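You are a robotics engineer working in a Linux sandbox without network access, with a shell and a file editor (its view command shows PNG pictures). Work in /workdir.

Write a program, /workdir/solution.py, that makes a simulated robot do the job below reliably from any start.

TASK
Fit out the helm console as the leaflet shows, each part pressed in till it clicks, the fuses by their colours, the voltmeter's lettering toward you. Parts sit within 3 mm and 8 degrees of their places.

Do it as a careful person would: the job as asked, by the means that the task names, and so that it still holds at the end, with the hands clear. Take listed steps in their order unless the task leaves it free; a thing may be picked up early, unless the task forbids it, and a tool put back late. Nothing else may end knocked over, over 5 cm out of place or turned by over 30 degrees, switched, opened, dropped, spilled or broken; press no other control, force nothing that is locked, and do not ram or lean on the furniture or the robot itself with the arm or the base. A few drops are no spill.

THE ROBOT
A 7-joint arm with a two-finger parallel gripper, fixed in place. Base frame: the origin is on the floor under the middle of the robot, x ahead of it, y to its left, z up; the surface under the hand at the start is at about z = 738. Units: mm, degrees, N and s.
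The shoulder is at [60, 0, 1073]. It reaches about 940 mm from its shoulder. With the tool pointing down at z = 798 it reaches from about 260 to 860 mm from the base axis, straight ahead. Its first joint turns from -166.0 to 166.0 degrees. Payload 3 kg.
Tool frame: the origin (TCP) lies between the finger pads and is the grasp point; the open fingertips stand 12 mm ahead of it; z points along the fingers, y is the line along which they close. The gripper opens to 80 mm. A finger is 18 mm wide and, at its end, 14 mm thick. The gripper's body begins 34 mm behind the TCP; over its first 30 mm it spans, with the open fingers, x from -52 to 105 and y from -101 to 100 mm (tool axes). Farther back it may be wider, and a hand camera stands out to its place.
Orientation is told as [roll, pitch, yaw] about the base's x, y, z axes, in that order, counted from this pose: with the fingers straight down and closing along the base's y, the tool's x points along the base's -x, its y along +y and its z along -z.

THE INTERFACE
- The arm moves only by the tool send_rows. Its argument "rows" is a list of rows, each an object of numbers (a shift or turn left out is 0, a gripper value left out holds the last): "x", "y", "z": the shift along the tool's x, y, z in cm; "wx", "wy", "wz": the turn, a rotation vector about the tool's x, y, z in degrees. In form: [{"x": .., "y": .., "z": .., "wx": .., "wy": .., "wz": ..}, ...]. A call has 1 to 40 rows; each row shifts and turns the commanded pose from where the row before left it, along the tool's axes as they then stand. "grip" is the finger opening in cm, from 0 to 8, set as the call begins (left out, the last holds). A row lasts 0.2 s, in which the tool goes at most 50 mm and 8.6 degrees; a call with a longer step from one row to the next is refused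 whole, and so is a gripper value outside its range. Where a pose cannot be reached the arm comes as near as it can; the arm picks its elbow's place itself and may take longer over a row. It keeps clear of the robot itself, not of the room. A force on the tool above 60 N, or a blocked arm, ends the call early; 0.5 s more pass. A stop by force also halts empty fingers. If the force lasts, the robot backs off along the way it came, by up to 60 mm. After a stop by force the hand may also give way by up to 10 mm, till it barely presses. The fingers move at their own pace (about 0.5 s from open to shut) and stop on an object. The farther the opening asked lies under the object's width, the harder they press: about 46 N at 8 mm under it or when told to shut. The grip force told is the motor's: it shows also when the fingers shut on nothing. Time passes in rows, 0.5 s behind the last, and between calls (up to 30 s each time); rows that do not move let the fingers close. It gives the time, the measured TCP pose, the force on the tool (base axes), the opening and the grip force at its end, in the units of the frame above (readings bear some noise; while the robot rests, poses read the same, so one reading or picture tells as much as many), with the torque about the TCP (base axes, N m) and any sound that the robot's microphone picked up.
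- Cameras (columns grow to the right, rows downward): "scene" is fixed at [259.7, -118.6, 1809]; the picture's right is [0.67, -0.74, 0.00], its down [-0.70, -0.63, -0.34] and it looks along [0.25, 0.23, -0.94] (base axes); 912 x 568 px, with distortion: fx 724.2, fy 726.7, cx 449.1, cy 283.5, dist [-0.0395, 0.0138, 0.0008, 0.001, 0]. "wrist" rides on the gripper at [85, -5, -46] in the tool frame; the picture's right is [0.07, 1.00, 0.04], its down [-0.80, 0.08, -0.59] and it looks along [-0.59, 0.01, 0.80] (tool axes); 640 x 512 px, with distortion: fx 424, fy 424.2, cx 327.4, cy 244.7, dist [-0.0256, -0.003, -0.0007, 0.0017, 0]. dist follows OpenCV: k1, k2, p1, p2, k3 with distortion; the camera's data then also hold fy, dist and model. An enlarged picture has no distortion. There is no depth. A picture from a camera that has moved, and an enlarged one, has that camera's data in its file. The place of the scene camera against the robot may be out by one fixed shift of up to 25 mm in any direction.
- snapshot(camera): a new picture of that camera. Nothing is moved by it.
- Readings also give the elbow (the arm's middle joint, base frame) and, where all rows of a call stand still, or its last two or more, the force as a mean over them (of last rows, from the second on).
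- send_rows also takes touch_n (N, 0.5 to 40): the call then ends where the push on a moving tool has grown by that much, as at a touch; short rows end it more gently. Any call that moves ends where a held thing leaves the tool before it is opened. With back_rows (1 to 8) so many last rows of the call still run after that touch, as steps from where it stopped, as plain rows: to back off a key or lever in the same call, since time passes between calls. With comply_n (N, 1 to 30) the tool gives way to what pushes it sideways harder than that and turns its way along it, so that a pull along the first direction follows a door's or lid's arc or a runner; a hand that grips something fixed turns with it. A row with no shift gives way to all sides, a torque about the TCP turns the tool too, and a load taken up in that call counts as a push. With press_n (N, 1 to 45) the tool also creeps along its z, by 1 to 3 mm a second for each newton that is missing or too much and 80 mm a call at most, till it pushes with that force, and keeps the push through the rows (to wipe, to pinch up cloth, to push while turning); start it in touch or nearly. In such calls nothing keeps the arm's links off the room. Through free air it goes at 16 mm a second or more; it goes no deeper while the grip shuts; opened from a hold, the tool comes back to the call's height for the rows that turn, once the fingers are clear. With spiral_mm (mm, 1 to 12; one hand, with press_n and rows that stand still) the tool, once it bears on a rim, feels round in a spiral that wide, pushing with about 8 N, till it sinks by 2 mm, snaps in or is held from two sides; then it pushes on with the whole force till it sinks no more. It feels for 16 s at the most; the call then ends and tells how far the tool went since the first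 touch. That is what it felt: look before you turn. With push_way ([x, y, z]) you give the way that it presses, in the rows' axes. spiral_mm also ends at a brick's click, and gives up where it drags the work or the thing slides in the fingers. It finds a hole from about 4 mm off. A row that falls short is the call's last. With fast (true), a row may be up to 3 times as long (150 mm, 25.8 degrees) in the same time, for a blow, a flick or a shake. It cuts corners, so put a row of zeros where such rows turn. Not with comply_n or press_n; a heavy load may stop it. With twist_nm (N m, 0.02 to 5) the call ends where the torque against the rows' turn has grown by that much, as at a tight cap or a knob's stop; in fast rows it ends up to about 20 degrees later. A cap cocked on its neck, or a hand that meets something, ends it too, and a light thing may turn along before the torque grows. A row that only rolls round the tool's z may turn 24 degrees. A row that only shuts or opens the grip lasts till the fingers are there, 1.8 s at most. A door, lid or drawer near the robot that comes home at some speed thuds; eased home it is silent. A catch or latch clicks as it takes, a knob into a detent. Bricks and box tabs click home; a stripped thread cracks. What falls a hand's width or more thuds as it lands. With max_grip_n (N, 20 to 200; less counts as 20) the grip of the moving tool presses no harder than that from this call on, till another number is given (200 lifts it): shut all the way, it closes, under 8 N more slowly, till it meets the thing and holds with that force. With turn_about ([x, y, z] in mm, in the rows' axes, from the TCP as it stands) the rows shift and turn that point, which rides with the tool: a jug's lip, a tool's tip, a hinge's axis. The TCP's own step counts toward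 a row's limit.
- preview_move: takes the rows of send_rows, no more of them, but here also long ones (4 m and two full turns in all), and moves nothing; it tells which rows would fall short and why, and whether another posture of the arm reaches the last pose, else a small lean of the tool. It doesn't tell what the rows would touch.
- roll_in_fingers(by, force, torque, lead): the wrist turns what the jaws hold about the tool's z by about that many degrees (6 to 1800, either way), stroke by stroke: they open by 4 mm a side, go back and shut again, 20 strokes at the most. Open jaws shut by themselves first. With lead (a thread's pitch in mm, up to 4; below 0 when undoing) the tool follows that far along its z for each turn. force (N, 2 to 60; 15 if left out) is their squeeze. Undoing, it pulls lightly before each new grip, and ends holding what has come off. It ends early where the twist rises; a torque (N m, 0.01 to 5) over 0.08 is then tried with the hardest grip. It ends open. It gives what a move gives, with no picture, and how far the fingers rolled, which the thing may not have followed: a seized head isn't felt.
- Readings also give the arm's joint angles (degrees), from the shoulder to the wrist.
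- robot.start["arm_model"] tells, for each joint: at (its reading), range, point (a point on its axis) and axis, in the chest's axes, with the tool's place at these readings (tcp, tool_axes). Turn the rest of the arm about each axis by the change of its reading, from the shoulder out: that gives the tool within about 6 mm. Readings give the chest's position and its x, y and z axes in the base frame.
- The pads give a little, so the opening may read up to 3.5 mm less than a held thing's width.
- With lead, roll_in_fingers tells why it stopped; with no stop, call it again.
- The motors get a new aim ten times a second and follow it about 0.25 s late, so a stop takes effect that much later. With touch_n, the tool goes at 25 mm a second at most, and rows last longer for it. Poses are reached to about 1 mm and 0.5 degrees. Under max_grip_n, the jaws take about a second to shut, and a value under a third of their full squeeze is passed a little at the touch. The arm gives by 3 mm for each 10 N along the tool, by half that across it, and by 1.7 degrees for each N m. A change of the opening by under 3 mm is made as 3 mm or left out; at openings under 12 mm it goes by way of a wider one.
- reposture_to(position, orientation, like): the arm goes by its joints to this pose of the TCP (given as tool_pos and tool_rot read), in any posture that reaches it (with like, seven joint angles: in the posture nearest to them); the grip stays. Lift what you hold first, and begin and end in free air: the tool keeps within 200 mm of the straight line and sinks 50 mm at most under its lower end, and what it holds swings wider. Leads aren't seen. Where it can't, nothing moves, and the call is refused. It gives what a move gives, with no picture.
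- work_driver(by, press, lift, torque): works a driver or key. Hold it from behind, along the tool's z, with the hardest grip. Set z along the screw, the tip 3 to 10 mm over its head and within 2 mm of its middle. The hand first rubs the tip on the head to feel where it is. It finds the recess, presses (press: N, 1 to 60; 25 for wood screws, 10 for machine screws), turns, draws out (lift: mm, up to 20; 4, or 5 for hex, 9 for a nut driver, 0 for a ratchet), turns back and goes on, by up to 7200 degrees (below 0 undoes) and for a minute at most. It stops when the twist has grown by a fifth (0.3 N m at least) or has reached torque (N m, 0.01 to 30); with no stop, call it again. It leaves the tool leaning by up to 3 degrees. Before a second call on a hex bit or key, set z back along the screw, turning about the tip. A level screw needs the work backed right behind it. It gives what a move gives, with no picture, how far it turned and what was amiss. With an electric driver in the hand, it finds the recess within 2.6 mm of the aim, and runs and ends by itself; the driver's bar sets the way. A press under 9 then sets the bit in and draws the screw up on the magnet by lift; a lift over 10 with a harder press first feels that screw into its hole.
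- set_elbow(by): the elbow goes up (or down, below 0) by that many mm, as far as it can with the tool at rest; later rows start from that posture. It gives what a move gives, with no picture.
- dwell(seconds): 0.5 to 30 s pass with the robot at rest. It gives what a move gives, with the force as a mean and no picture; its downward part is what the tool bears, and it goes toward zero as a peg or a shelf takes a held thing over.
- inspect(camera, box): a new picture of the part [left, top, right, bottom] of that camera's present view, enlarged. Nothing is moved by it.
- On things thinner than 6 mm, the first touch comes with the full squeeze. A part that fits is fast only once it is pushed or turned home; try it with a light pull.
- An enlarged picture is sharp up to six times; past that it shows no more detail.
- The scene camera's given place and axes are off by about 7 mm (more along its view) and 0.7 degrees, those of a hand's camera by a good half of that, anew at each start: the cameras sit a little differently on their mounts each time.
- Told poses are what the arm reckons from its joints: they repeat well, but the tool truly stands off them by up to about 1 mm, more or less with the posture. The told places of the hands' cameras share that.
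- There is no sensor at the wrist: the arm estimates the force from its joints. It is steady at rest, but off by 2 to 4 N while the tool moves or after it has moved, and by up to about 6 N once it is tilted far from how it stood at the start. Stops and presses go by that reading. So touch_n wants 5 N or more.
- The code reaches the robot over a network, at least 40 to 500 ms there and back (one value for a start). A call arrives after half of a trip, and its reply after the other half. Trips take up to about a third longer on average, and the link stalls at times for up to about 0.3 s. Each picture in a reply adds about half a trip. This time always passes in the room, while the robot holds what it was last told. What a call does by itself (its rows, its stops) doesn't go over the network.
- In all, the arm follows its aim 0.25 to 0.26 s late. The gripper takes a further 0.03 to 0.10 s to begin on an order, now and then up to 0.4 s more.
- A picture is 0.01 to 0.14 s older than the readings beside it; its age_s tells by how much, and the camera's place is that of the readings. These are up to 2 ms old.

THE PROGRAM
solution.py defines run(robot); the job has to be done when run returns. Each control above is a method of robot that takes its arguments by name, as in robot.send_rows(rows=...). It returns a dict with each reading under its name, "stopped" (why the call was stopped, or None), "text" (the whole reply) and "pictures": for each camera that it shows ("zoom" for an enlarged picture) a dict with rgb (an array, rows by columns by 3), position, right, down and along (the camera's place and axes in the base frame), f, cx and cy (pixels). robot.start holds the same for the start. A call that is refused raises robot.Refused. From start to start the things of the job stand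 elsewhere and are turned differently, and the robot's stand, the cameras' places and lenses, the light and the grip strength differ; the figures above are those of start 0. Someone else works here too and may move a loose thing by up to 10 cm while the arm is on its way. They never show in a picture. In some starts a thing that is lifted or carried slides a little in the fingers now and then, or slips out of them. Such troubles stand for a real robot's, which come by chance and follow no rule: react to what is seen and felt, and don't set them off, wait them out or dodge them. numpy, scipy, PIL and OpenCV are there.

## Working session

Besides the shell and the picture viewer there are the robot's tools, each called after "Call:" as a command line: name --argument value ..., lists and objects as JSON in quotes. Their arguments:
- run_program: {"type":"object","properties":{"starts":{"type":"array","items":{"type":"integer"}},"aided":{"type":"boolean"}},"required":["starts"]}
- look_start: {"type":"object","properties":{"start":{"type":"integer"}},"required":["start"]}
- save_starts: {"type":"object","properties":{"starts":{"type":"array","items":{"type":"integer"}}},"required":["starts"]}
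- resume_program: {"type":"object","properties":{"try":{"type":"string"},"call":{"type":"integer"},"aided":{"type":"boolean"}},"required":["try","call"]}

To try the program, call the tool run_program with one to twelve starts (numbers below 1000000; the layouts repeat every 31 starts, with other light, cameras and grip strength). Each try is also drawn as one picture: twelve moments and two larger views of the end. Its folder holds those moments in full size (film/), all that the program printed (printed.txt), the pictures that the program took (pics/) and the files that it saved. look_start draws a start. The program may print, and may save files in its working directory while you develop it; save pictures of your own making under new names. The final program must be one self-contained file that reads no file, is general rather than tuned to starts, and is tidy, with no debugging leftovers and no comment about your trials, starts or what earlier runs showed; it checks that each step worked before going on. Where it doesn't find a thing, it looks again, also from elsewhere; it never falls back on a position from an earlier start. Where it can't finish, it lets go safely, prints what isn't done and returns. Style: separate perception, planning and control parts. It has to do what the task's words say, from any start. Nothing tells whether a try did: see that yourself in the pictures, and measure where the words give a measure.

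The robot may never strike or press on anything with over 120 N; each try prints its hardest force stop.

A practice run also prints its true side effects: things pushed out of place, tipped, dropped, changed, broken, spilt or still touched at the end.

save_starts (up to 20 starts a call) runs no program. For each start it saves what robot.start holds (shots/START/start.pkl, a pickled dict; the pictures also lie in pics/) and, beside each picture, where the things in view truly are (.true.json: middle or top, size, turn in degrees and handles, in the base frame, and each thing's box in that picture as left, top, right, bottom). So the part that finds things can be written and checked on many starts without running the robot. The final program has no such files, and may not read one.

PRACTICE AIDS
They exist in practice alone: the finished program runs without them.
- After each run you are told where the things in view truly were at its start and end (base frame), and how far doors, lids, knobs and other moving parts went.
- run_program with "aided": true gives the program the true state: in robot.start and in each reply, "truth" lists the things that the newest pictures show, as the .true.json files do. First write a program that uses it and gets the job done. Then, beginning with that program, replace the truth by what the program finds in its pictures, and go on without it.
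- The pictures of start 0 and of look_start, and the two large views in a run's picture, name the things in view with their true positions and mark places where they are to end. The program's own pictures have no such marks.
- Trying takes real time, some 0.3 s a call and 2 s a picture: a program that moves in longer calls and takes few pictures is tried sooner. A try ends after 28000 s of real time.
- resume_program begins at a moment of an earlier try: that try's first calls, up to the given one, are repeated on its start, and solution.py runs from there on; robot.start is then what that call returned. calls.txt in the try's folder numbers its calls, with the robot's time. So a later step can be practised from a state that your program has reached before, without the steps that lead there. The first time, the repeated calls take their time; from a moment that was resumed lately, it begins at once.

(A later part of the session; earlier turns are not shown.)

View /tmp/m.png

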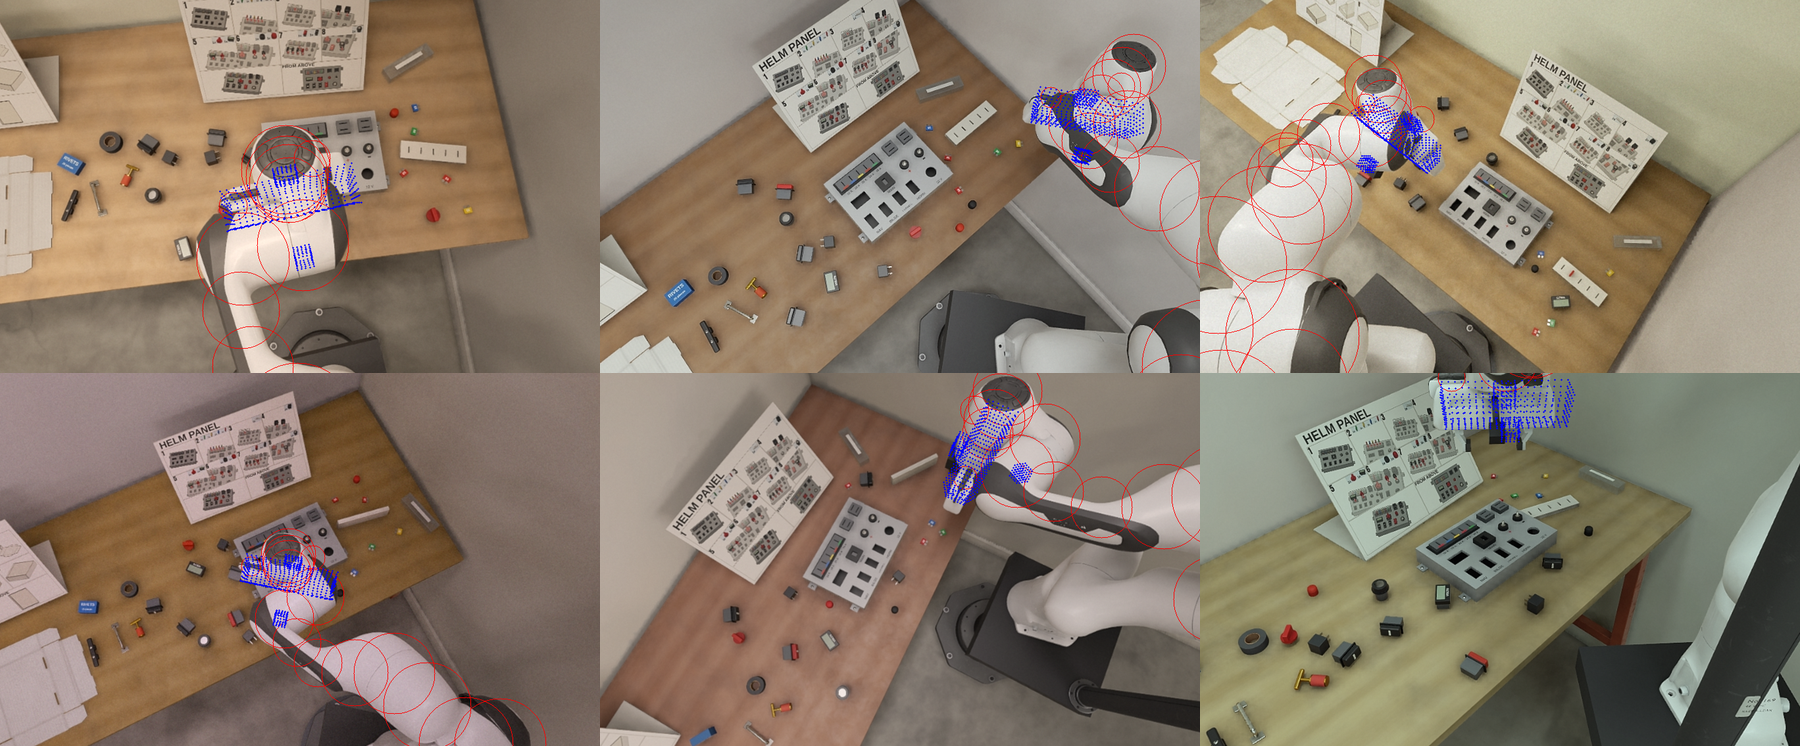

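```bash
cd /workdir; ls -la . src dev runs; cat src/a_geometry.py src/b_kit.py
```

```text
.:
total 36
drwxr-xr-x  8 agent agent 4096 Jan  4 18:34 .
drwxr-xr-x 22 root  root  4096 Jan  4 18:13 ..
drwxr-xr-x  2 agent agent 4096 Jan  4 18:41 dev
drwxr-xr-x  2 agent agent 4096 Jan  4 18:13 pics
drwxr-xr-x  8 agent agent 4096 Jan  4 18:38 runs
drwxr-xr-x 36 agent agent 4096 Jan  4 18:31 shots
-rw-r--r--  1 agent agent 3489 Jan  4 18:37 solution.py
drwxr-xr-x  2 agent agent 4096 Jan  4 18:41 src
drwxr-xr-x  3 agent agent 4096 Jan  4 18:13 start0

dev:
total 68
drwxr-xr-x 2 agent agent 4096 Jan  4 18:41 .
drwxr-xr-x 8 agent agent 4096 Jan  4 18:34 ..
-rw-r--r-- 1 agent agent 2129 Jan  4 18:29 base0.py
-rw-r--r-- 1 agent agent  354 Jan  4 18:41 build.py
-rw-r--r-- 1 agent agent 1941 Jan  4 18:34 console0.pkl
-rw-r--r-- 1 agent agent 3707 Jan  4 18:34 dims.py
-rw-r--r-- 1 agent agent 3207 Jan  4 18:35 dims2.py
-rw-r--r-- 1 agent agent 1185 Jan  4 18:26 e1.py
-rw-r--r-- 1 agent agent 1864 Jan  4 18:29 e2.py
-rw-r--r-- 1 agent agent 1360 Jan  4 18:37 e3.py
-rw-r--r-- 1 agent agent 3247 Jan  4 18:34 edge0.py
-rw-r--r-- 1 agent agent  511 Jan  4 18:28 mont.py
-rw-r--r-- 1 agent agent  979 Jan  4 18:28 ortho0.py
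-rw-r--r-- 1 agent agent 1262 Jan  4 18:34 t1.py
-rw-r--r-- 1 agent agent 2388 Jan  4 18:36 t2.py
-rw-r--r-- 1 agent agent  739 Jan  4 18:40 t3.py
-rw-r--r-- 1 agent agent  933 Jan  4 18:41 t4.py

runs:
total 32
drwxr-xr-x 8 agent agent 4096 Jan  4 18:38 .
drwxr-xr-x 8 agent agent 4096 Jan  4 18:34 ..
drwxr-xr-x 4 agent agent 4096 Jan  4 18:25 003_start0
drwxr-xr-x 4 agent agent 4096 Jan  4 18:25 004_start0
drwxr-xr-x 4 agent agent 4096 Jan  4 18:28 005_start0
drwxr-xr-x 4 agent agent 4096 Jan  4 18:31 006_start0
drwxr-xr-x 4 agent agent 4096 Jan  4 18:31 006_start1
drwxr-xr-x 4 agent agent 4096 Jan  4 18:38 008_start32

src:
total 60
drwxr-xr-x 2 agent agent  4096 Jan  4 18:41 .
drwxr-xr-x 8 agent agent  4096 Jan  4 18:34 ..
-rw-r--r-- 1 agent agent  6504 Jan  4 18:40 a_geometry.py
-rw-r--r-- 1 agent agent  5508 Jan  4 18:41 b_kit.py
-rw-r--r-- 1 agent agent 12003 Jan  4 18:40 c_vision.py
-rw-r--r-- 1 agent agent 12991 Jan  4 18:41 e_planning.py
-rw-r--r-- 1 agent agent  4247 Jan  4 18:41 g_arm.py
"""Fits out the helm console in the leaflet's order.

The file has five parts: geometry, the kit's shapes, perception, planning and control.
Lengths are in mm, angles in degrees; a pose is a 4 x 4 matrix in the base frame.
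"""
import functools
import itertools
from dataclasses import dataclass, field

import cv2
import numpy as np
from scipy import ndimage
from scipy.spatial import ConvexHull
from scipy.spatial.transform import Rotation

# ======================================================================================
# Geometry
# ======================================================================================

X, Y, Z = np.eye(3)


def unit(v):
    v = np.asarray(v, float)
    return v / np.maximum(np.linalg.norm(v, axis=-1, keepdims=True), 1e-12)


def pose_of(rotation=np.eye(3), position=(0, 0, 0)):
    pose = np.eye(4)
    pose[:3, :3], pose[:3, 3] = rotation, position
    return pose


def shift(*offset):
    return pose_of(position=np.hstack(offset))


def turn(axis, degrees):
    return pose_of(Rotation.from_rotvec(unit(axis) * degrees, degrees=True).as_matrix())


def twist(six):
    """The pose of a shift (first three numbers) and a rotation vector (last three)."""
    return pose_of(Rotation.from_rotvec(six[3:6], degrees=True).as_matrix(), six[:3])


def inverse(pose):
    return pose_of(pose[:3, :3].T, -pose[:3, :3].T @ pose[:3, 3])


def apply(pose, points):
    return np.asarray(points, float) @ pose[:3, :3].T + pose[:3, 3]


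def nudged(pose, six):
    """The pose shifted, and turned about its own origin, along the base axes."""
    return pose_of(twist(six)[:3, :3] @ pose[:3, :3], pose[:3, 3] + six[:3])


def difference(start, end):
    """The six numbers with which nudged() takes start to end."""
    spin = Rotation.from_matrix(end[:3, :3] @ start[:3, :3].T).as_rotvec(degrees=True)
    return np.hstack([end[:3, 3] - start[:3, 3], spin])


def apart(a, b):
    """Distance and angle between two poses."""
    six = difference(a, b)
    return np.linalg.norm(six[:3]), np.linalg.norm(six[3:])


def heading(v):
    return np.degrees(np.arctan2(v[1], v[0]))


def angle_between(a, b):
    return np.degrees(np.arccos(np.clip(unit(a) @ unit(b), -1, 1)))


def rectangle(width, depth, z, at=(0, 0)):
    signs = np.array([(-1, -1), (1, -1), (1, 1), (-1, 1)])
    return np.c_[signs * (width / 2, depth / 2) + at, np.full(4, z)]


def circle(diameter, z, at=(0, 0), corners=32):
    a = np.linspace(0, 2 * np.pi, corners, endpoint=False)
    return np.c_[np.c_[np.cos(a), np.sin(a)] * diameter / 2 + at, np.full(corners, z)]


def block(width, depth, low, high, at=(0, 0), radius=0.0):
    """Corner points of an upright box, its edges rounded by radius."""
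    core = np.vstack([rectangle(width - 2 * radius, depth - 2 * radius, z, at)
                      for z in (low + radius, high - radius)])
    if not radius:
        return core
    octant = unit([v for v in itertools.product(range(5), repeat=3) if sum(v) == 4])
    outward = np.sign(core - core.mean(0))
    return (core[:, None] + radius * outward[:, None] * octant).reshape(-1, 3)


def barrel(*rings, at=(0, 0)):
    """Corner points of an upright round body, from (diameter, z) pairs."""
    return np.vstack([circle(diameter, z, at) for diameter, z in rings])


class Shape:
    """A rigid thing made of convex solids, with flat outlines (holes, labels) on its faces."""

    def __init__(self, solids, outlines=()):
        self.solids, self.outlines = list(solids), list(outlines)
        self.points = np.vstack(self.solids + self.outlines)
        self.planes, edges, normals, first = [], [], [], 0
        for solid in self.solids:
            hull = ConvexHull(solid)
            self.planes.append(np.unique(hull.equations.round(5), axis=0))
            for face, neighbours in enumerate(hull.neighbors):
                for corner, other in enumerate(neighbours):
                    pair = hull.equations[[face, other], :3]
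                    if face < other and pair[0] @ pair[1] < 0.9999:
                        edges.append(first + np.delete(hull.simplices[face], corner))
                        normals.append(pair)
            first += len(solid)
        for ring in self.outlines:
            normal = unit(np.cross(ring[1] - ring[0], ring[2] - ring[1]))
            edges += [(first + k, first + (k + 1) % len(ring)) for k in range(len(ring))]
            normals += [(normal, normal)] * len(ring)
            first += len(ring)
        self.edges, self.normals = np.array(edges), np.array(normals)
        bend = np.sum(self.normals[:, 0] * self.normals[:, 1], axis=1)
        self.sharp = (bend < 0.6) | (bend > 0.9999)
        self.low, self.high = self.points.min(0), self.points.max(0)
        self.middle = (self.low + self.high) / 2
        self.radius = np.linalg.norm(self.points - self.middle, axis=1).max()

    def scaled(self, factor):
        return Shape([s * factor for s in self.solids], [o * factor for o in self.outlines])

    def hides(self, points, eye):
        """Which points this shape hides from the eye (all in the shape's frame)."""
        hidden = np.zeros(len(points), bool)
        for planes in self.planes:
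            outside = points @ planes[:, :3].T + planes[:, 3] + 0.04
            rate = (eye - points) @ planes[:, :3].T + 1e-12
            crossing = -outside / rate
            enters = np.where(rate < 0, crossing, 0).max(1, initial=0)
            leaves = np.where(rate > 0, crossing, 1).min(1, initial=1)
            hidden |= enters < leaves
        return hidden

    def seen_edges(self, eye, count):
        """Evenly spread samples of the edges seen from the eye: (edge number, share along it)."""
        a, b = self.points[self.edges.T]
        facing = np.einsum('eki,ei->ek', self.normals, eye - a) > 0
        shown = np.flatnonzero((facing[:, 0] != facing[:, 1]) | (self.sharp & facing[:, 0]))
        length = np.linalg.norm(np.cross(b[shown] - a[shown], unit(eye - a[shown])), axis=1)
        ends = np.cumsum(length)
        spots = (np.arange(count) + 0.5) / count * ends[-1]
        which = np.searchsorted(ends, spots)
        edge, share = shown[which], (ends[which] - spots) / length[which]
        clear = ~self.hides(self.edge_points(edge, share)[0], eye)
        return edge[clear], share[clear]

    def edge_points(self, edge, share):
        """Places and directions of edge samples."""
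        a, b = self.points[self.edges[edge].T]
        return a + share[:, None] * (b - a), unit(b - a)
from a_geometry import *  # BUILD-DROP


# ======================================================================================
# The kit at its nominal size; its true scale is measured on the console
# ======================================================================================

PANEL = (276, 196, 40)      # the console's frame: middle of the panel, x right, y back, z up
FUSE_BLOCK, MAIN_SWITCH, METER_HOLE, OUTLET_HOLE = (-52, 62), (-14, -2), (-92, 3), (97, -57)
FUSE_SLOTS = [(-100 + 24 * k, 62) for k in range(5)]
RELAY_SOCKETS = [(56, 62), (108, 62)]
POSTS = {'red': (56, 3), 'black': (108, 3)}
ROCKER_HOLES = [(-105 + 46 * k, -57) for k in range(4)]
COLOUR_MARKS = [rectangle(16, 4.1, 12.1, (x, 50.1)) for x, _ in FUSE_SLOTS]
CUT_OUTS = ([rectangle(21.8, 37.8, 0, at) for at in ROCKER_HOLES]
            + [rectangle(46.8, 27.2, 0, METER_HOLE), circle(30, 0, OUTLET_HOLE)])
CONSOLE = Shape(
    [block(*PANEL[:2], -PANEL[2], 0), block(40, 36, 0, 13, MAIN_SWITCH),
     block(138, 38, 0, 2.2, FUSE_BLOCK), block(128, 28, 2.2, 12, FUSE_BLOCK)]
    + [block(32, 32, 0, 12, at) for at in RELAY_SOCKETS]
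    + [barrel((26, 0), (26, 6), at=at) for at in POSTS.values()]
    + [barrel((6, 6), (6, 20), (4, 21), at=at) for at in POSTS.values()],
    CUT_OUTS + COLOUR_MARKS)


def spigot(width, depth, length, lead):
    """A box below z = 0 whose lower end is chamfered."""
    return np.vstack([block(width, depth, lead - length, 0),
                      rectangle(width - 3, depth - 3, -length)])


@dataclass(eq=False)
class Kind:
    """A kind of part. Its frame lies on its seat when it is fitted, with z up.

    holds: (axis along which the fingers close, solid that they take or None for the whole).
    finger_floor: how low the fingers may reach on the part while it is being fitted.
    entry: how far it travels from its first touch on the seat till it is home.
    spins: its turns about z that look the same (0 for a round part).
    """
    name: str
    shape: Shape
    colours: tuple
    holds: tuple = ()
    finger_floor: float = 0
    entry: float = 0
    spins: int = 2

    def scaled(self, factor):
        return Kind(self.name, self.shape.scaled(factor), self.colours, self.holds,
                    self.finger_floor * factor, self.entry * factor, self.spins)

    def twins(self):
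        count = self.spins or 12
        return [turn(Z, 360 * k / count) for k in range(count)]

    def rests(self):
        """The poses in which the part can lie on a level surface at z = 0, upright first."""
        solids = self.shape.solids
        weight = np.average([(s.min(0) + s.max(0)) / 2 for s in solids], axis=0,
                            weights=[ConvexHull(s).volume for s in solids])
        points = np.vstack(solids) - weight
        planes = ConvexHull(points).equations
        downs = [-Z]
        for *down, offset in planes[np.argsort(-planes[:, 3])]:
            across = np.linalg.svd([down])[2][1:]
            feet = (points[points @ down + offset > -0.03] @ across.T).astype(np.float32)
            if cv2.pointPolygonTest(cv2.convexHull(feet), (0, 0), True) < 0.5:
                continue
            if not self.spins:
                down = np.array([np.hypot(*down[:2]), 0, down[2]])
            if all(angle_between(twin[:3, :3] @ down, known) > 20
                   for twin in self.twins() for known in downs):
                downs.append(down)
        poses = [turn(np.cross(Z, d) if abs(d[2]) < 0.999 else Y, angle_between(d, -Z))
                 for d in downs]
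        return [shift(-apply(p, self.shape.middle)[:2], -apply(p, self.shape.points)[:, 2].min())
                @ p for p in poses]


KINDS = [
    Kind('fuse', Shape([block(4.3, 18.5, 0, 10.5, radius=0.4),
                        block(5.3, 19.1, 10.5, 12.2, radius=0.4)]
                       + [block(0.85, 5.25, -6.5, 0, (0, y)) for y in (-4.65, 4.65)]),
         ('red', 'yellow', 'green', 'blue'), ((1, 0), (0, 0), (2, None)), -1.8, 6.5),
    Kind('cover', Shape([block(134, 34.2, 0, 27.8)], [rectangle(80, 10, 27.9)]),
         ('clear',), ((1, 0), (2, 0)), 11, 9.8),
    Kind('relay', Shape([block(27.8, 27.8, 0, 24.8, radius=1.2)]
                        + [block(6.25, 0.85, -10.6, 0, (x, y)) for x in (-6, 6) for y in (-8, 8)]),
         ('black',), ((1, 0), (0, 0), (2, None)), 3, 10.6),
    Kind('switch grip', Shape([spigot(10, 16.4, 11.2, 2), barrel((32, 0), (32, 5)),
                               block(10, 31.7, 5, 21, radius=1.9)]),
         ('red',), ((0, 2), (1, 2), (2, None)), 6, 11.2),
    Kind('voltmeter', Shape([spigot(45, 26, 19, 2.4), block(49.7, 30.8, 0, 10, radius=1.2)],
                            [rectangle(40, 17, 10.1, (0, 3.5))]),
         ('black',), ((1, 1), (0, 1), (2, None)), 1.2, 19, spins=1),
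    Kind('boot', Shape([barrel((21, 0), (21, 13), (19.7, 16.6), (17.8, 18.5), (13, 20))]),
         ('red', 'black'), ((1, 0), (2, 0)), 4, 15, spins=0),
    Kind('rocker', Shape([spigot(20, 36, 25, 2.3), block(24, 45.8, 0, 2.5, radius=0.8),
                          block(20, 40, 2.5, 13.9, radius=2.6), block(11, 4, 13.9, 14.4)]),
         ('red', 'black'), ((1, 2), (0, 2), (2, None)), 3.2, 25),
    Kind('outlet', Shape([barrel((25.4, -26), (28.2, -23.6), (28.2, 0)), barrel((37, 0), (37, 3)),
                          barrel((32, 3), (32, 14))], [circle(21, 14)]),
         ('black',), ((1, 2), (2, None)), 3.8, 26, spins=0),
    Kind('fuse card', Shape([block(160, 40, 0, 14)]), ('white',)),
]
```

```bash
cd /workdir; cat src/c_vision.py; cat dev/build.py
```

```text
from b_kit import *  # BUILD-DROP


# ======================================================================================
# Perception: pictures, and fitting shapes to their edges
# ======================================================================================

class View:
    """A picture without lens distortion, and the camera's pose corrected by its mount error."""

    def __init__(self, picture, mount=np.eye(4), blockers=()):
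        axes = np.column_stack([picture[name] for name in ('right', 'down', 'along')])
        self.told = pose_of(Rotation.from_matrix(axes).as_matrix(), picture['position'])
        self.pose = self.told @ mount
        self.blockers = list(blockers)          # (shape, pose) of what may hide other things
        self.focal = np.array([picture['f'], picture.get('fy', picture['f'])])
        self.centre = np.array([picture['cx'], picture['cy']])
        self.rgb = np.ascontiguousarray(picture['rgb'], np.uint8)
        self.size = np.array(self.rgb.shape[1::-1])
        if picture.get('dist') is not None:
            lens = np.diag([*self.focal, 1])
            lens[:2, 2] = self.centre
            maps = cv2.initUndistortRectifyMap(lens, np.asarray(picture['dist'], float), None,
                                               lens, self.rgb.shape[1::-1], cv2.CV_32F)
            self.rgb = cv2.remap(self.rgb, *maps, cv2.INTER_CUBIC, borderMode=cv2.BORDER_REPLICATE)
        self.smooth = cv2.GaussianBlur(self.rgb.astype(np.float32), (0, 0), 0.9)

    @property
    def eye(self):
        return self.pose[:3, 3]

    def project(self, points):
        local = apply(inverse(self.pose), points)
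        return local[..., :2] / np.maximum(local[..., 2:], 1) * self.focal + self.centre

    def on_level(self, pixels, z):
        """Where the rays of these pixels meet the level z."""
        flat = (np.asarray(pixels, float) - self.centre) / self.focal
        rays = flat @ self.pose[:3, :2].T + self.pose[:3, 2]
        return self.eye + rays * (z - self.eye[2]) / np.minimum(rays[..., 2:], -1e-3)

    def pixels_per_mm(self, point):
        return self.focal[0] / max((point - self.eye) @ self.pose[:3, 2], 60)

    def shows(self, points):
        """Which points lie in the picture and behind none of its blockers."""
        pixels = self.project(points)
        shown = np.all((pixels > 3) & (pixels < self.size - 4), axis=-1)
        for shape, pose in self.blockers:
            back = inverse(pose)
            shown[shown] = ~shape.hides(apply(back, points[shown]), apply(back, self.eye))
        return shown

    def sample(self, pixels):
        """Colours at a grid (rows x columns x 2) of pixel places."""
        return cv2.remap(self.smooth, pixels.astype(np.float32), None, cv2.INTER_LINEAR,
                         borderMode=cv2.BORDER_REPLICATE)

    def slopes(self, pixels, normals, reach):
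        """Colour slope along each normal, at whole pixels from -reach - 1 to reach + 1."""
        grid = pixels[:, None] + normals[:, None] * np.arange(-reach - 2, reach + 3)[:, None]
        along = normals[:, None, ::-1] * (1, -1)
        profile = sum(self.sample(grid + k * along) for k in (-2, 0, 2)) / 3
        return np.linalg.norm(profile[:, 2:] - profile[:, :-2], axis=2) / 2


class EdgeMatch:
    """A shape's visible edge samples, each paired with the likeliest picture edge near it.

    offsets: how far off the picture's edge lies (mm); weights: how clear it is (0 to 1);
    ways: the shift of the sample in space that follows a unit offset.
    """

    def __init__(self, view, shape, pose, reach, count, scale=1.0):
        samples = shape.seen_edges(apply(inverse(pose), view.eye) / scale, count)
        points, directions = shape.edge_points(*samples)
        points, directions = apply(pose, points * scale), directions @ pose[:3, :3].T
        shown = view.shows(points)
        self.points, directions = points[shown], directions[shown]
        self.share_shown = shown.mean() if len(shown) else 0.0
        self.offsets, self.weights, self.ways = np.zeros(0), np.zeros(0), np.zeros((0, 3))
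        self.pixel = 1.0
        if not shown.any():
            return
        self.pixel = 1 / view.pixels_per_mm(self.points.mean(0))
        pixels = view.project(self.points)
        normals = unit(view.project(self.points + 0.1 * directions) - pixels)[:, ::-1] * (-1, 1)
        self.ways = self.pixel * 10 * np.column_stack(
            [np.sum((view.project(self.points + 0.1 * axis) - pixels) * normals, axis=1)
             for axis in (X, Y, Z)])
        span = max(2, int(round(reach / self.pixel)))
        slope = view.slopes(pixels, normals, span)
        before, at, after = slope[:, :-2], slope[:, 1:-1], slope[:, 2:]
        steps = np.arange(-span, span + 1)
        clearness = np.where((at >= before) & (at > after) & (at > 1.5), at / (at + 5), 0)
        best = np.arange(len(at)), (clearness * np.exp(-0.7 * (steps / span) ** 2)).argmax(1)
        curve = np.minimum(before[best] - 2 * at[best] + after[best], -1e-6)
        self.weights = clearness[best]
        fine = np.clip(0.5 * (before[best] - after[best]) / curve, -0.5, 0.5)
        self.offsets = (steps[best[1]] + fine) * self.pixel

    def effects(self, pivot, axes):
        """Change of the offsets per mm of shift and degree of turn about the given axes."""
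        levers = np.radians(np.cross(self.points - pivot, self.ways))
        return np.hstack([self.ways @ axes, levers @ axes])

    def agreement(self, tolerance):
        """The share of the samples that lie on a clear edge."""
        if not len(self.offsets):
            return 0.0
        near = np.exp(-0.5 * (self.offsets / max(tolerance, self.pixel)) ** 2)
        return float(np.mean(near * np.clip((self.weights - 0.25) / 0.25, 0, 1)))


def robust_step(effects, matches, reach, drift, spread):
    """The change of the unknowns that best explains the offsets, outliers aside."""
    offsets = np.hstack([m.offsets for m in matches])
    weights = np.hstack([m.weights for m in matches])
    noise = max(0.2 * reach, 0.4 * np.mean([m.pixel for m in matches]))
    step = np.zeros(len(drift))
    for width in (4, 3, 2, 1.5, 1, 1):
        trust = weights / (1 + ((offsets - effects @ step) / (width * noise)) ** 2) ** 2
        weighted = effects.T * trust / (3 * noise) ** 2
        step = np.linalg.solve(weighted @ effects + np.diag(spread ** -2.0),
                               weighted @ offsets - drift / spread ** 2)
    return step


def fit_pose(view, shape, pose, spread, reaches, axes=np.eye(3), count=240, pivot=None):
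    """Refines a pose on a picture's edges; gives it with its agreement (0 to 1).

    spread: how far the pose may be off along and about the axes; reaches: how far to look for
    edges in each round.
    """
    spread, drift = np.maximum(spread, 1e-3), np.zeros(6)
    pivot = apply(inverse(pose), pivot) if pivot is not None else shape.middle
    for reach in reaches:
        match, middle = EdgeMatch(view, shape, pose, reach, count), apply(pose, pivot)
        if len(match.offsets) < 8:
            return pose, 0.0
        step = robust_step(match.effects(middle, axes), [match], reach, drift, spread)
        drift += step
        pose = shift(middle) @ twist(np.hstack([axes @ step[:3], axes @ step[3:]])) \
            @ shift(-middle) @ pose
    return pose, EdgeMatch(view, shape, pose, 0.6, count).agreement(0.25)


class Plan:
    """A picture redrawn as seen from above, on a level rectangle about a frame's origin."""

    def __init__(self, view, frame, low, high, step):
        self.view, self.frame, self.low, self.step = view, frame, np.array(low, float), step
        xs, ys = (np.arange(a, b, step) for a, b in zip(low, high))
        self.places = np.dstack(np.meshgrid(xs, ys))
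        pixels = view.project(self.to_space(self.places))
        self.rgb = view.sample(pixels)
        self.seen = np.all((pixels > 2) & (pixels < view.size - 3), axis=-1)
        for shape, pose in view.blockers:
            self.seen &= ~self.outline(shape, pose)

    def to_space(self, places):
        return places @ self.frame[:3, :2].T + self.frame[:3, 3]

    def to_cells(self, points):
        """Where points in space appear in the plan, as (column, row)."""
        eye = self.view.eye
        drop = np.maximum(eye[2] - points[..., 2:], 5)
        level = eye + (points - eye) * (eye[2] - self.frame[2, 3]) / drop
        return (apply(inverse(self.frame), level)[..., :2] - self.low) / self.step

    def outline(self, shape, pose):
        """The cells that a shape covers."""
        mask = np.zeros(self.rgb.shape[:2], np.uint8)
        for solid in shape.solids:
            cells = np.clip(self.to_cells(apply(pose, solid)) * 4, -3e4, 3e4)
            cv2.fillConvexPoly(mask, cv2.convexHull(cells.round().astype(np.int32)), 1, shift=2)
        return mask > 0


# ======================================================================================
# Perception: the console
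# ======================================================================================

def console_pattern(scale, step):
    """The panel from above: light, with dark holes and blocks."""
    half = np.array(PANEL[:2]) / 2 - 2
    pattern = np.ones((2 * half[::-1]).astype(int), np.float32)
    for shade, rings in ((0.25, CONSOLE.solids[1:]), (0.0, CUT_OUTS)):
        for ring in rings:
            cv2.fillConvexPoly(pattern, cv2.convexHull((ring[:, :2] + half).astype(np.int32)), shade)
    return cv2.resize(pattern, None, fx=scale / step, fy=scale / step, interpolation=cv2.INTER_AREA)


def find_console(view, table_z):
    """Seeks the console in a picture; gives its pose and scale, or None."""
    step, half = 5.0, 450
    middle = view.on_level(view.centre, table_z + PANEL[2])
    plan = Plan(view, shift(middle), (-half, -half), (half + 1, half + 1), step / 2)
    grey = plan.rgb.mean(2)
    grey = cv2.GaussianBlur(np.where(plan.seen, grey, np.median(grey)), (0, 0), 1.2)[::2, ::2]
    grey = grey + 2.0 * (np.indices(grey.shape).sum(0) % 2).astype(np.float32)
    patterns = {scale: console_pattern(scale, step) for scale in (0.88, 0.94, 1.0, 1.06, 1.12)}
    found = []
    for yaw in range(0, 360, 4):
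        spin = cv2.getRotationMatrix2D((half / step, half / step), yaw, 1)
        turned = cv2.warpAffine(grey, spin, grey.shape, borderMode=cv2.BORDER_REFLECT)
        for scale, pattern in patterns.items():
            _, score, _, corner = cv2.minMaxLoc(
                cv2.matchTemplate(turned, pattern, cv2.TM_CCOEFF_NORMED))
            place = (corner + (np.array(pattern.shape[::-1]) - 1) / 2) * step - half
            found.append((score, shift(middle) @ turn(Z, yaw) @ shift(place, 0), scale))
    score, pose, scale = max(found, key=lambda f: f[0])
    if score < 0.45:
        return None
    pose, scale, _, agreement = calibrate([view], pose, scale, np.eye(4), (8, 6, 4, 3, 2))
    return (pose, scale) if agreement > 0.45 else None


def calibrate(views, pose, scale, mount, reaches):
    """Fits the console's pose and scale and the camera's mount error to several pictures."""
    spread = np.array([30, 30, 8, 0.05, 0.05, 10, 3, 3, 3, 0.4, 0.4, 0.4, 0.1])
    drift = np.hstack([np.zeros(6), difference(np.eye(4), mount), 0])
    for reach in reaches:
        matches, effects = [], []
        for view in views:
            view.pose = view.told @ twist(drift[6:12])
            match = EdgeMatch(view, CONSOLE, pose, reach, 900, scale)
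            growth = np.sum(match.ways * (match.points - pose[:3, 3]), axis=1) / scale
            effects.append(np.c_[match.effects(pose[:3, 3], np.eye(3)),
                                 -match.effects(view.eye, view.pose[:3, :3]), growth])
            matches.append(match)
        step = robust_step(np.vstack(effects), matches, reach, drift, spread)
        drift += step
        pose, scale = nudged(pose, step[:6]), scale + step[12]
    return pose, scale, twist(drift[6:12]), min(m.agreement(0.4) for m in matches)
import sys,glob,re
def build(files,out='/workdir/solution.py'):
    t=''
    for f in files:
        s=''.join(l for l in open(f) if 'BUILD-DROP' not in l)
        t+=('\n\n' if t else '')+s.strip('\n')+'\n'
    open(out,'w').write(t)
if __name__=='__main__':
    build([f for k in sys.argv[1] for f in glob.glob(f'/workdir/src/{k}_*.py')]+sys.argv[2:])
```

```bash
cd /workdir; cat src/e_planning.py src/g_arm.py
```

```text
from c_vision import *  # BUILD-DROP


# ======================================================================================
# Planning: the robot's body, what is in its way, and its postures
# ======================================================================================

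TOOL_DOWN = pose_of(np.diag([-1.0, 1.0, -1.0]))
FINGERTIP, FULL_GAP = 12.0, 80.0
PAD = np.array([(x, 0, z) for x in (-9, 9) for z in (-6, FINGERTIP)])


def skin(front, back, spacing):
    """Points on the front and the sides of a body between two rectangles."""
    sizes = [np.linalg.norm(d) for d in (back[1] - back[0], back[3] - back[0], back[0] - front[0])]
    u, v, w = np.meshgrid(*(np.linspace(0, 1, int(s / spacing) + 2) for s in sizes))
    outer = (u % 1 == 0) | (v % 1 == 0) | (w == 0)
    u, v, w = u[outer, None], v[outer, None], w[outer, None]
    ends = [r[0] + u * (r[1] - r[0]) + v * (r[3] - r[0]) for r in (front, back)]
    return ends[0] + w * (ends[1] - ends[0])


def finger_ends(gap):
    return [(rectangle(18, 14, FINGERTIP, (0, side * (gap / 2 + 7))),
             rectangle(21, 26, -34, (0, side * (gap / 2 + 13)))) for side in (-1, 1)]


@functools.lru_cache(maxsize=None)
def finger_points(gap):
    return np.vstack([skin(*ends, 5) for ends in finger_ends(gap)])


def finger_shape(gap):
    """The fingers as they hide things from the hand's camera."""
    fingers = [np.vstack(ends) for ends in finger_ends(gap)]
    return Shape([f + 1.2 * np.sign(f - f.mean(0)) for f in fingers])


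HAND_POINTS = np.vstack([
    skin(rectangle(39, 196, -34), rectangle(63, 206, -92), 11),
    skin(rectangle(21, 36, -44.5, (-41.5, 0)), rectangle(21, 36, -81, (-41.5, 0)), 9),
    apply(shift(84.3, 0, -55.3) @ turn(Y, -34),
          skin(rectangle(25, 25, 0), rectangle(25, 25, -25), 7))])


def box_around(points, pose=np.eye(4), margin=0.0):
    """The box (pose, half sizes) around points that are given in a frame."""
    low, high = points.min(0), points.max(0)
    return pose @ shift((low + high) / 2), (high - low) / 2 + margin


class Obstacles:
    """Boxes above a table."""

    def __init__(self, table_z, boxes):
        self.table_z = table_z
        self.backs = np.array([inverse(pose) for pose, _ in boxes]).reshape(-1, 4, 4)
        self.halves = np.array([half for _, half in boxes]).reshape(-1, 3)

    def _distances(self, points, which):
        backs = self.backs[which]
        local = points @ backs[:, :3, :3].transpose(0, 2, 1) + backs[:, None, :3, 3]
        beyond = np.abs(local) - self.halves[which, None]
        return np.linalg.norm(np.maximum(beyond, 0), axis=2) + np.minimum(beyond.max(2), 0)

    def gap(self, points, radii=0.0, cap=30.0):
        """The least distance of points or balls from the boxes, up to cap."""
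        middle = points.mean(0, keepdims=True)
        span = np.max(np.linalg.norm(points - middle, axis=1) + radii)
        near = self._distances(middle, slice(None))[:, 0] < span + cap
        return (self._distances(points, near) - radii).min(initial=cap)

    def hand_gap(self, tool, opening):
        """The hand's distance from the boxes; only the fingers may touch the table."""
        body = apply(tool, HAND_POINTS)
        if body[:, 2].min() < self.table_z + 1.5:
            return -1.0
        return min(self.gap(apply(tool, finger_points(round(opening)))), self.gap(body))


class ArmModel:
    """The arm's kinematics, and balls that cover its links."""

    def __init__(self, start):
        model = start['arm_model']
        chest = pose_of(np.array(start['chest axes']).T, start['chest position'])
        self.zero = np.array(model['at'])
        self.low, self.high = np.array(model['range']).T
        self.points = apply(chest, model['point'])
        self.axes = unit(model['axis']) @ chest[:3, :3].T
        self.tool = reading_pose(start)
        self.shoulder = self.points[0]
        self.crosses = np.cross(np.eye(3), self.axes[:, None])
        (_, shoulder, upper, elbow, wrist, _, flange), axes = self.points, self.axes
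        balls = [(2, shoulder + k * (upper - shoulder), 70) for k in (0.6, 1.0)]
        balls += [(2, elbow + k * axes[3], 68) for k in (-55, 55)]
        balls += [(3, wrist - k * axes[4], 64) for k in (384, 310, 235)]
        balls += [(4, wrist - back * axes[4] + out * axes[5], radius) for back, out, radius
                  in ((190, 45, 55), (130, 80, 42), (65, 85, 44), (0, 75, 57), (0, 0, 57))]
        balls += [(5, flange - k * axes[6], 53) for k in (75, 110, 145)]
        balls += [(6, apply(self.tool, at), radius) for at, radius
                  in (((0, 0, -135), 47), ((-43, -43, -122), 28), ((0, 85, -110), 22))]
        self.links, self.centres, self.radii = (np.array(column) for column in zip(*balls))

    def frames(self, joints):
        """The links' motions since the start, for rows of joint angles: (rows, 7, 4, 4)."""
        a = np.radians(np.atleast_2d(joints) - self.zero)[..., None, None]
        frames = np.tile(np.eye(4), a.shape)
        frames[..., :3, :3] += (np.sin(a) * self.crosses
                                + (1 - np.cos(a)) * (self.crosses @ self.crosses))
        frames[..., :3, 3] = self.points - (frames[..., :3, :3] @ self.points[..., None])[..., 0]
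        for k in range(1, 7):
            frames[:, k] = frames[:, k - 1] @ frames[:, k]
        return frames

    def tool_poses(self, joints):
        return self.frames(joints)[:, 6] @ self.tool

    def balls(self, joints):
        frames = self.frames(joints)[:, self.links]
        return (frames[..., :3, :3] @ self.centres[..., None])[..., 0] + frames[..., :3, 3]

    def solve(self, tool, seeds):
        """Joint angles near each seed that give a tool pose; only valid rows are returned."""
        joints = np.array(seeds, float, ndmin=2)
        ease = np.array([1, 1, 0.05, 1, 1, 1, 4])
        for _ in range(30):
            frames = self.frames(joints)
            now = frames[:, 6] @ self.tool
            spin = Rotation.from_matrix(tool[:3, :3] @ now[:, :3, :3].transpose(0, 2, 1))
            error = np.hstack([(tool[:3, 3] - now[:, :3, 3]) / 300, spin.as_rotvec()])
            reached = np.linalg.norm(error, axis=1) < 1e-3
            if reached.all():
                break
            axes = (frames[..., :3, :3] @ self.axes[..., None])[..., 0]
            points = (frames[..., :3, :3] @ self.points[..., None])[..., 0] + frames[..., :3, 3]
            effect = np.dstack([np.cross(axes, now[:, None, :3, 3] - points) / 300, axes])
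            eased = effect * ease[:, None]
            step = np.degrees(eased @ np.linalg.solve(
                effect.transpose(0, 2, 1) @ eased + 1e-3 * np.eye(6), error[..., None]))[..., 0]
            joints += step / np.maximum(1, np.abs(step[:, :6]).max(1, keepdims=True) / 20)
            joints[:, 3] = np.maximum(joints[:, 3], 33)         # short of the stretched elbow
        joints = (joints - self.low + 10) % 360 + self.low - 10
        return joints[reached & np.all((joints > self.low + 4) & (joints < self.high - 4), axis=1)]

    def strain(self, joints):
        """How awkward postures are: near their limits, stretched or twisted."""
        joints = np.atleast_2d(joints)
        room = np.minimum(joints - self.low, self.high - joints)
        return (np.sum(np.maximum(0, 1 - room / 18) ** 2, axis=1) * 3
                + np.maximum(0, (60 - joints[:, 3]) / 18) ** 2
                + (joints[:, 2] / 50) ** 2 + (joints[:, 4] / 110) ** 4)

    def postures(self, tool):
        """The elbow-up postures for a tool pose, easiest first."""
        bearing = heading(apply(tool, (0, 0, -200)) - self.shoulder)
        joints = self.solve(tool, [(bearing - 0.8 * swivel, 30, swivel, 105, roll, 45, -45)
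                                   for swivel in (0, -25, 25, -50, 50) for roll in (-40, 40)])
        joints = joints[(joints[:, 1] > -35) & (np.abs(joints[:, 2]) < 70)
                        & (np.abs(joints[:, 4]) < 140)]
        return joints[np.argsort(self.strain(joints))]


def reading_pose(reading):
    spin = Rotation.from_euler('xyz', reading['tool_rot'], degrees=True).as_matrix()
    return pose_of(spin, reading['tool_pos']) @ TOOL_DOWN


class Motion:
    """Finds postures and routes that keep the arm off the obstacles."""

    ARM_MARGIN = 10

    def __init__(self, model, obstacles):
        self.model, self.obstacles = model, obstacles

    def arm_is_clear(self, joints):
        centres, radii = self.model.balls(joints)[0], self.model.radii
        forearm = self.model.links > 3
        from_column = np.linalg.norm((centres - self.model.shoulder)[:, :2], axis=1) - radii
        return (self.obstacles.gap(centres, radii) > self.ARM_MARGIN
                and np.min(centres[:, 2] - radii) > self.obstacles.table_z + self.ARM_MARGIN
                and from_column[forearm].min() > 130)

    def follow(self, joints, tool):
        """The posture that a short straight move to a tool pose leads to, or None."""
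        found = self.model.solve(tool, joints)
        if len(found) and np.abs(found[0] - joints).max() < 50 and self.arm_is_clear(found[0]):
            return found[0]
        return None

    def posture(self, tool, lift=0.0):
        """A clear posture, lift above a tool pose, from which the arm can come down to it.

        Gives the posture and its strain, or None.
        """
        for joints in self.model.postures(tool):
            if self.arm_is_clear(joints):
                above = self.follow(joints, shift(0, 0, lift) @ tool)
                if above is not None:
                    return above, self.model.strain([joints, above]).max()
        return None

    def leg_is_clear(self, start, end, opening, load):
        steps = np.linspace(start, end, int(np.abs(end - start).max() / 2.5) + 3)
        hand = np.vstack([HAND_POINTS[::3], finger_points(round(opening))[::5], load])
        gaps = []
        for joints, tool in zip(steps, self.model.tool_poses(steps)):
            points = apply(tool, hand)
            arm = self.obstacles.gap(self.model.balls(joints)[0], self.model.radii)
            gaps.append(min(self.obstacles.gap(points), arm + 8,
                            points[:, 2].min() - self.obstacles.table_z))
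        return min(gaps) >= min(16, gaps[0] - 0.5, gaps[-1] - 0.5)

    def route(self, start, goal, opening, load=np.zeros((0, 3))):
        """Postures to pass through on the way to the goal, or None; load is in tool axes."""
        def raised(joints, height):
            tool = self.model.tool_poses(joints)[0]
            outward = (tool[:3, 3] - self.model.shoulder) * (1, 1, 0)
            back = unit(outward) * height * np.clip((np.linalg.norm(outward) - 500) / 400, 0, 0.7)
            for offset in (height * Z - back, height * Z):
                found = self.follow(joints, shift(offset) @ tool)
                if found is not None and self.leg_is_clear(joints, found, opening, load):
                    return found
            return joints

        ups, downs = [start], [goal]
        for _ in range(8):
            middle = (ups[-1] + downs[-1]) / 2
            folded = np.array([middle[0], 0, 0, 110, 0, 70, middle[6]])
            for via in [[]] + [[folded]] * (len(ups) > 3):
                stops = [ups[-1], *via, downs[-1]]
                if all(self.leg_is_clear(a, b, opening, load) for a, b in zip(stops, stops[1:])):
                    return self.shortened(ups + via + downs[::-1], opening, load)
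            ups.append(raised(ups[-1], 45))
            downs.append(raised(downs[-1], 45))
        return None

    def shortened(self, stops, opening, load):
        route, at = [], 0
        while at < len(stops) - 1:
            at = next(k for k in range(len(stops) - 1, at, -1) if k == at + 1
                      or self.leg_is_clear(stops[at], stops[k], opening, load))
            route.append(stops[at])
        return route

    def viewpoints(self, camera, target, distance, lean=Z, spin=0.0):
        """Postures from which the hand's camera faces a target, best first.

        The camera is wanted in the direction lean from the target, and turned by spin from the
        arm's own plane.
        """
        bearing = heading(target - self.model.shoulder)
        options = []
        for tilt, side, yaw in itertools.product((0, 10, 20, 30, 42), (0, -50, 50), (0, -35, 35)):
            way = apply(turn(apply(turn(Z, bearing + side), Y), -tilt), unit(lean))
            right = unit(np.cross(way, apply(turn(Z, bearing + spin + yaw), X)))
            eye = pose_of(np.column_stack([right, np.cross(right, way), -way]),
                          target + distance * way)
            if tilt or not side:
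                options.append((tilt + abs(side) / 12 + abs(yaw) / 4, eye @ inverse(camera)))
        for _, tool in sorted(options, key=lambda option: option[0]):
            found = self.obstacles.hand_gap(tool, FULL_GAP) > 20 and self.posture(tool)
            if found and found[1] < 2:
                yield found[0]
from e_planning import *  # BUILD-DROP


# ======================================================================================
# Control: the arm and its camera
# ======================================================================================

class Setback(Exception):
    """A step did not work; the job looks again and tries anew."""


class Arm:
    """The robot's controls, in terms of poses."""

    def __init__(self, robot):
        self.robot = robot
        self.model = ArmModel(robot.start)
        self.clicks = 0
        self._read(robot.start)
        self.lens = View(robot.start['pictures']['wrist'])
        self.told_camera = inverse(self.pose) @ self.lens.told
        self.mount = np.eye(4)

    def _read(self, reply):
        self.reply, self.pose = reply, reading_pose(reply)
        self.joints, self.gap = np.array(reply['joint angles']), reply['finger_gap']
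        self.force = np.array(reply['force'])
        self.clicks += 'click' in reply['text'].lower()
        return reply

    def _rows(self, target, stride):
        six = difference(self.pose, target)
        distance, angle = apart(self.pose, target)
        count = int(np.clip(np.ceil(max(distance / stride, angle / 6)), 1, 38))
        spin = self.pose[:3, :3].T @ six[3:] / count
        steps = [nudged(self.pose, six * k / count)[:3, :3].T @ six[:3] / count / 10
                 for k in range(count)]
        return [dict(zip(('x', 'y', 'z', 'wx', 'wy', 'wz'), map(float, (*step, *spin))))
                for step in steps]

    def move(self, target, stride=20, **options):
        """Moves the tool straight to a pose; tells whether something stopped it."""
        reply = self._read(self.robot.send_rows(rows=self._rows(target, stride), **options))
        return bool(reply['stopped'])

    def settle(self, target, tolerance=0.35):
        """Takes out what the joints' friction has left of a move."""
        for _ in range(5):
            six = difference(self.pose, target)
            if np.linalg.norm(six[:2]) < tolerance and abs(six[2]) < 2 * tolerance:
                break
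            self.move(nudged(self.pose, 0.6 * six))

    def rise(self, height, stride=20):
        return self.move(shift(0, 0, height) @ self.pose, stride)

    def grip(self, gap, force=200):
        self._read(self.robot.send_rows(rows=[{'z': 0}] * 2, max_grip_n=force,
                                        grip=float(np.clip(gap, 0, FULL_GAP)) / 10))

    def swing(self, goal):
        """Goes to a posture by the joints, in pieces that stay near a straight line."""
        poses = self.model.tool_poses(np.linspace(self.joints, goal, 9))
        path = poses[:, :3, 3]
        bulge = np.linalg.norm(path - np.linspace(path[0], path[-1], 9), axis=1).max()
        if bulge > 120 or path[:, 2].min() < min(path[0, 2], path[-1, 2]) - 30:
            self.swing((self.joints + goal) / 2)
            self.swing(goal)
        elif np.abs(goal - self.joints).max() > 0.3:
            angles = Rotation.from_matrix((poses[-1] @ TOOL_DOWN)[:3, :3]).as_euler('xyz', True)
            reply = self._read(self.robot.reposture_to(
                position=path[-1].tolist(), orientation=angles.tolist(), like=goal.tolist()))
            if reply['stopped']:
                raise Setback(f"the arm stopped on its way: {reply['stopped']}")

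    @property
    def camera(self):
        """The hand camera's pose in tool axes."""
        return self.told_camera @ self.mount

    def look(self, at=None, radius=0):
        """A picture from the hand's camera: the whole, or enlarged about a point."""
        fingers = [(finger_shape(self.gap), self.pose)]
        if at is None:
            picture = self.robot.snapshot(camera='wrist')['pictures']['wrist']
            return View(picture, self.mount, fingers)
        self.lens.pose, size = self.pose @ self.camera, self.lens.size
        half = size / 2 * np.clip(2 * radius * self.lens.pixels_per_mm(at) / size[1], 1 / 6, 1)
        middle = np.clip(self.lens.project(at), half, size - half)
        box = np.hstack([middle - half, middle + half]).round().tolist()
        picture = self.robot.inspect(camera='wrist', box=box)['pictures']['zoom']
        return View(picture, self.mount, fingers)
```

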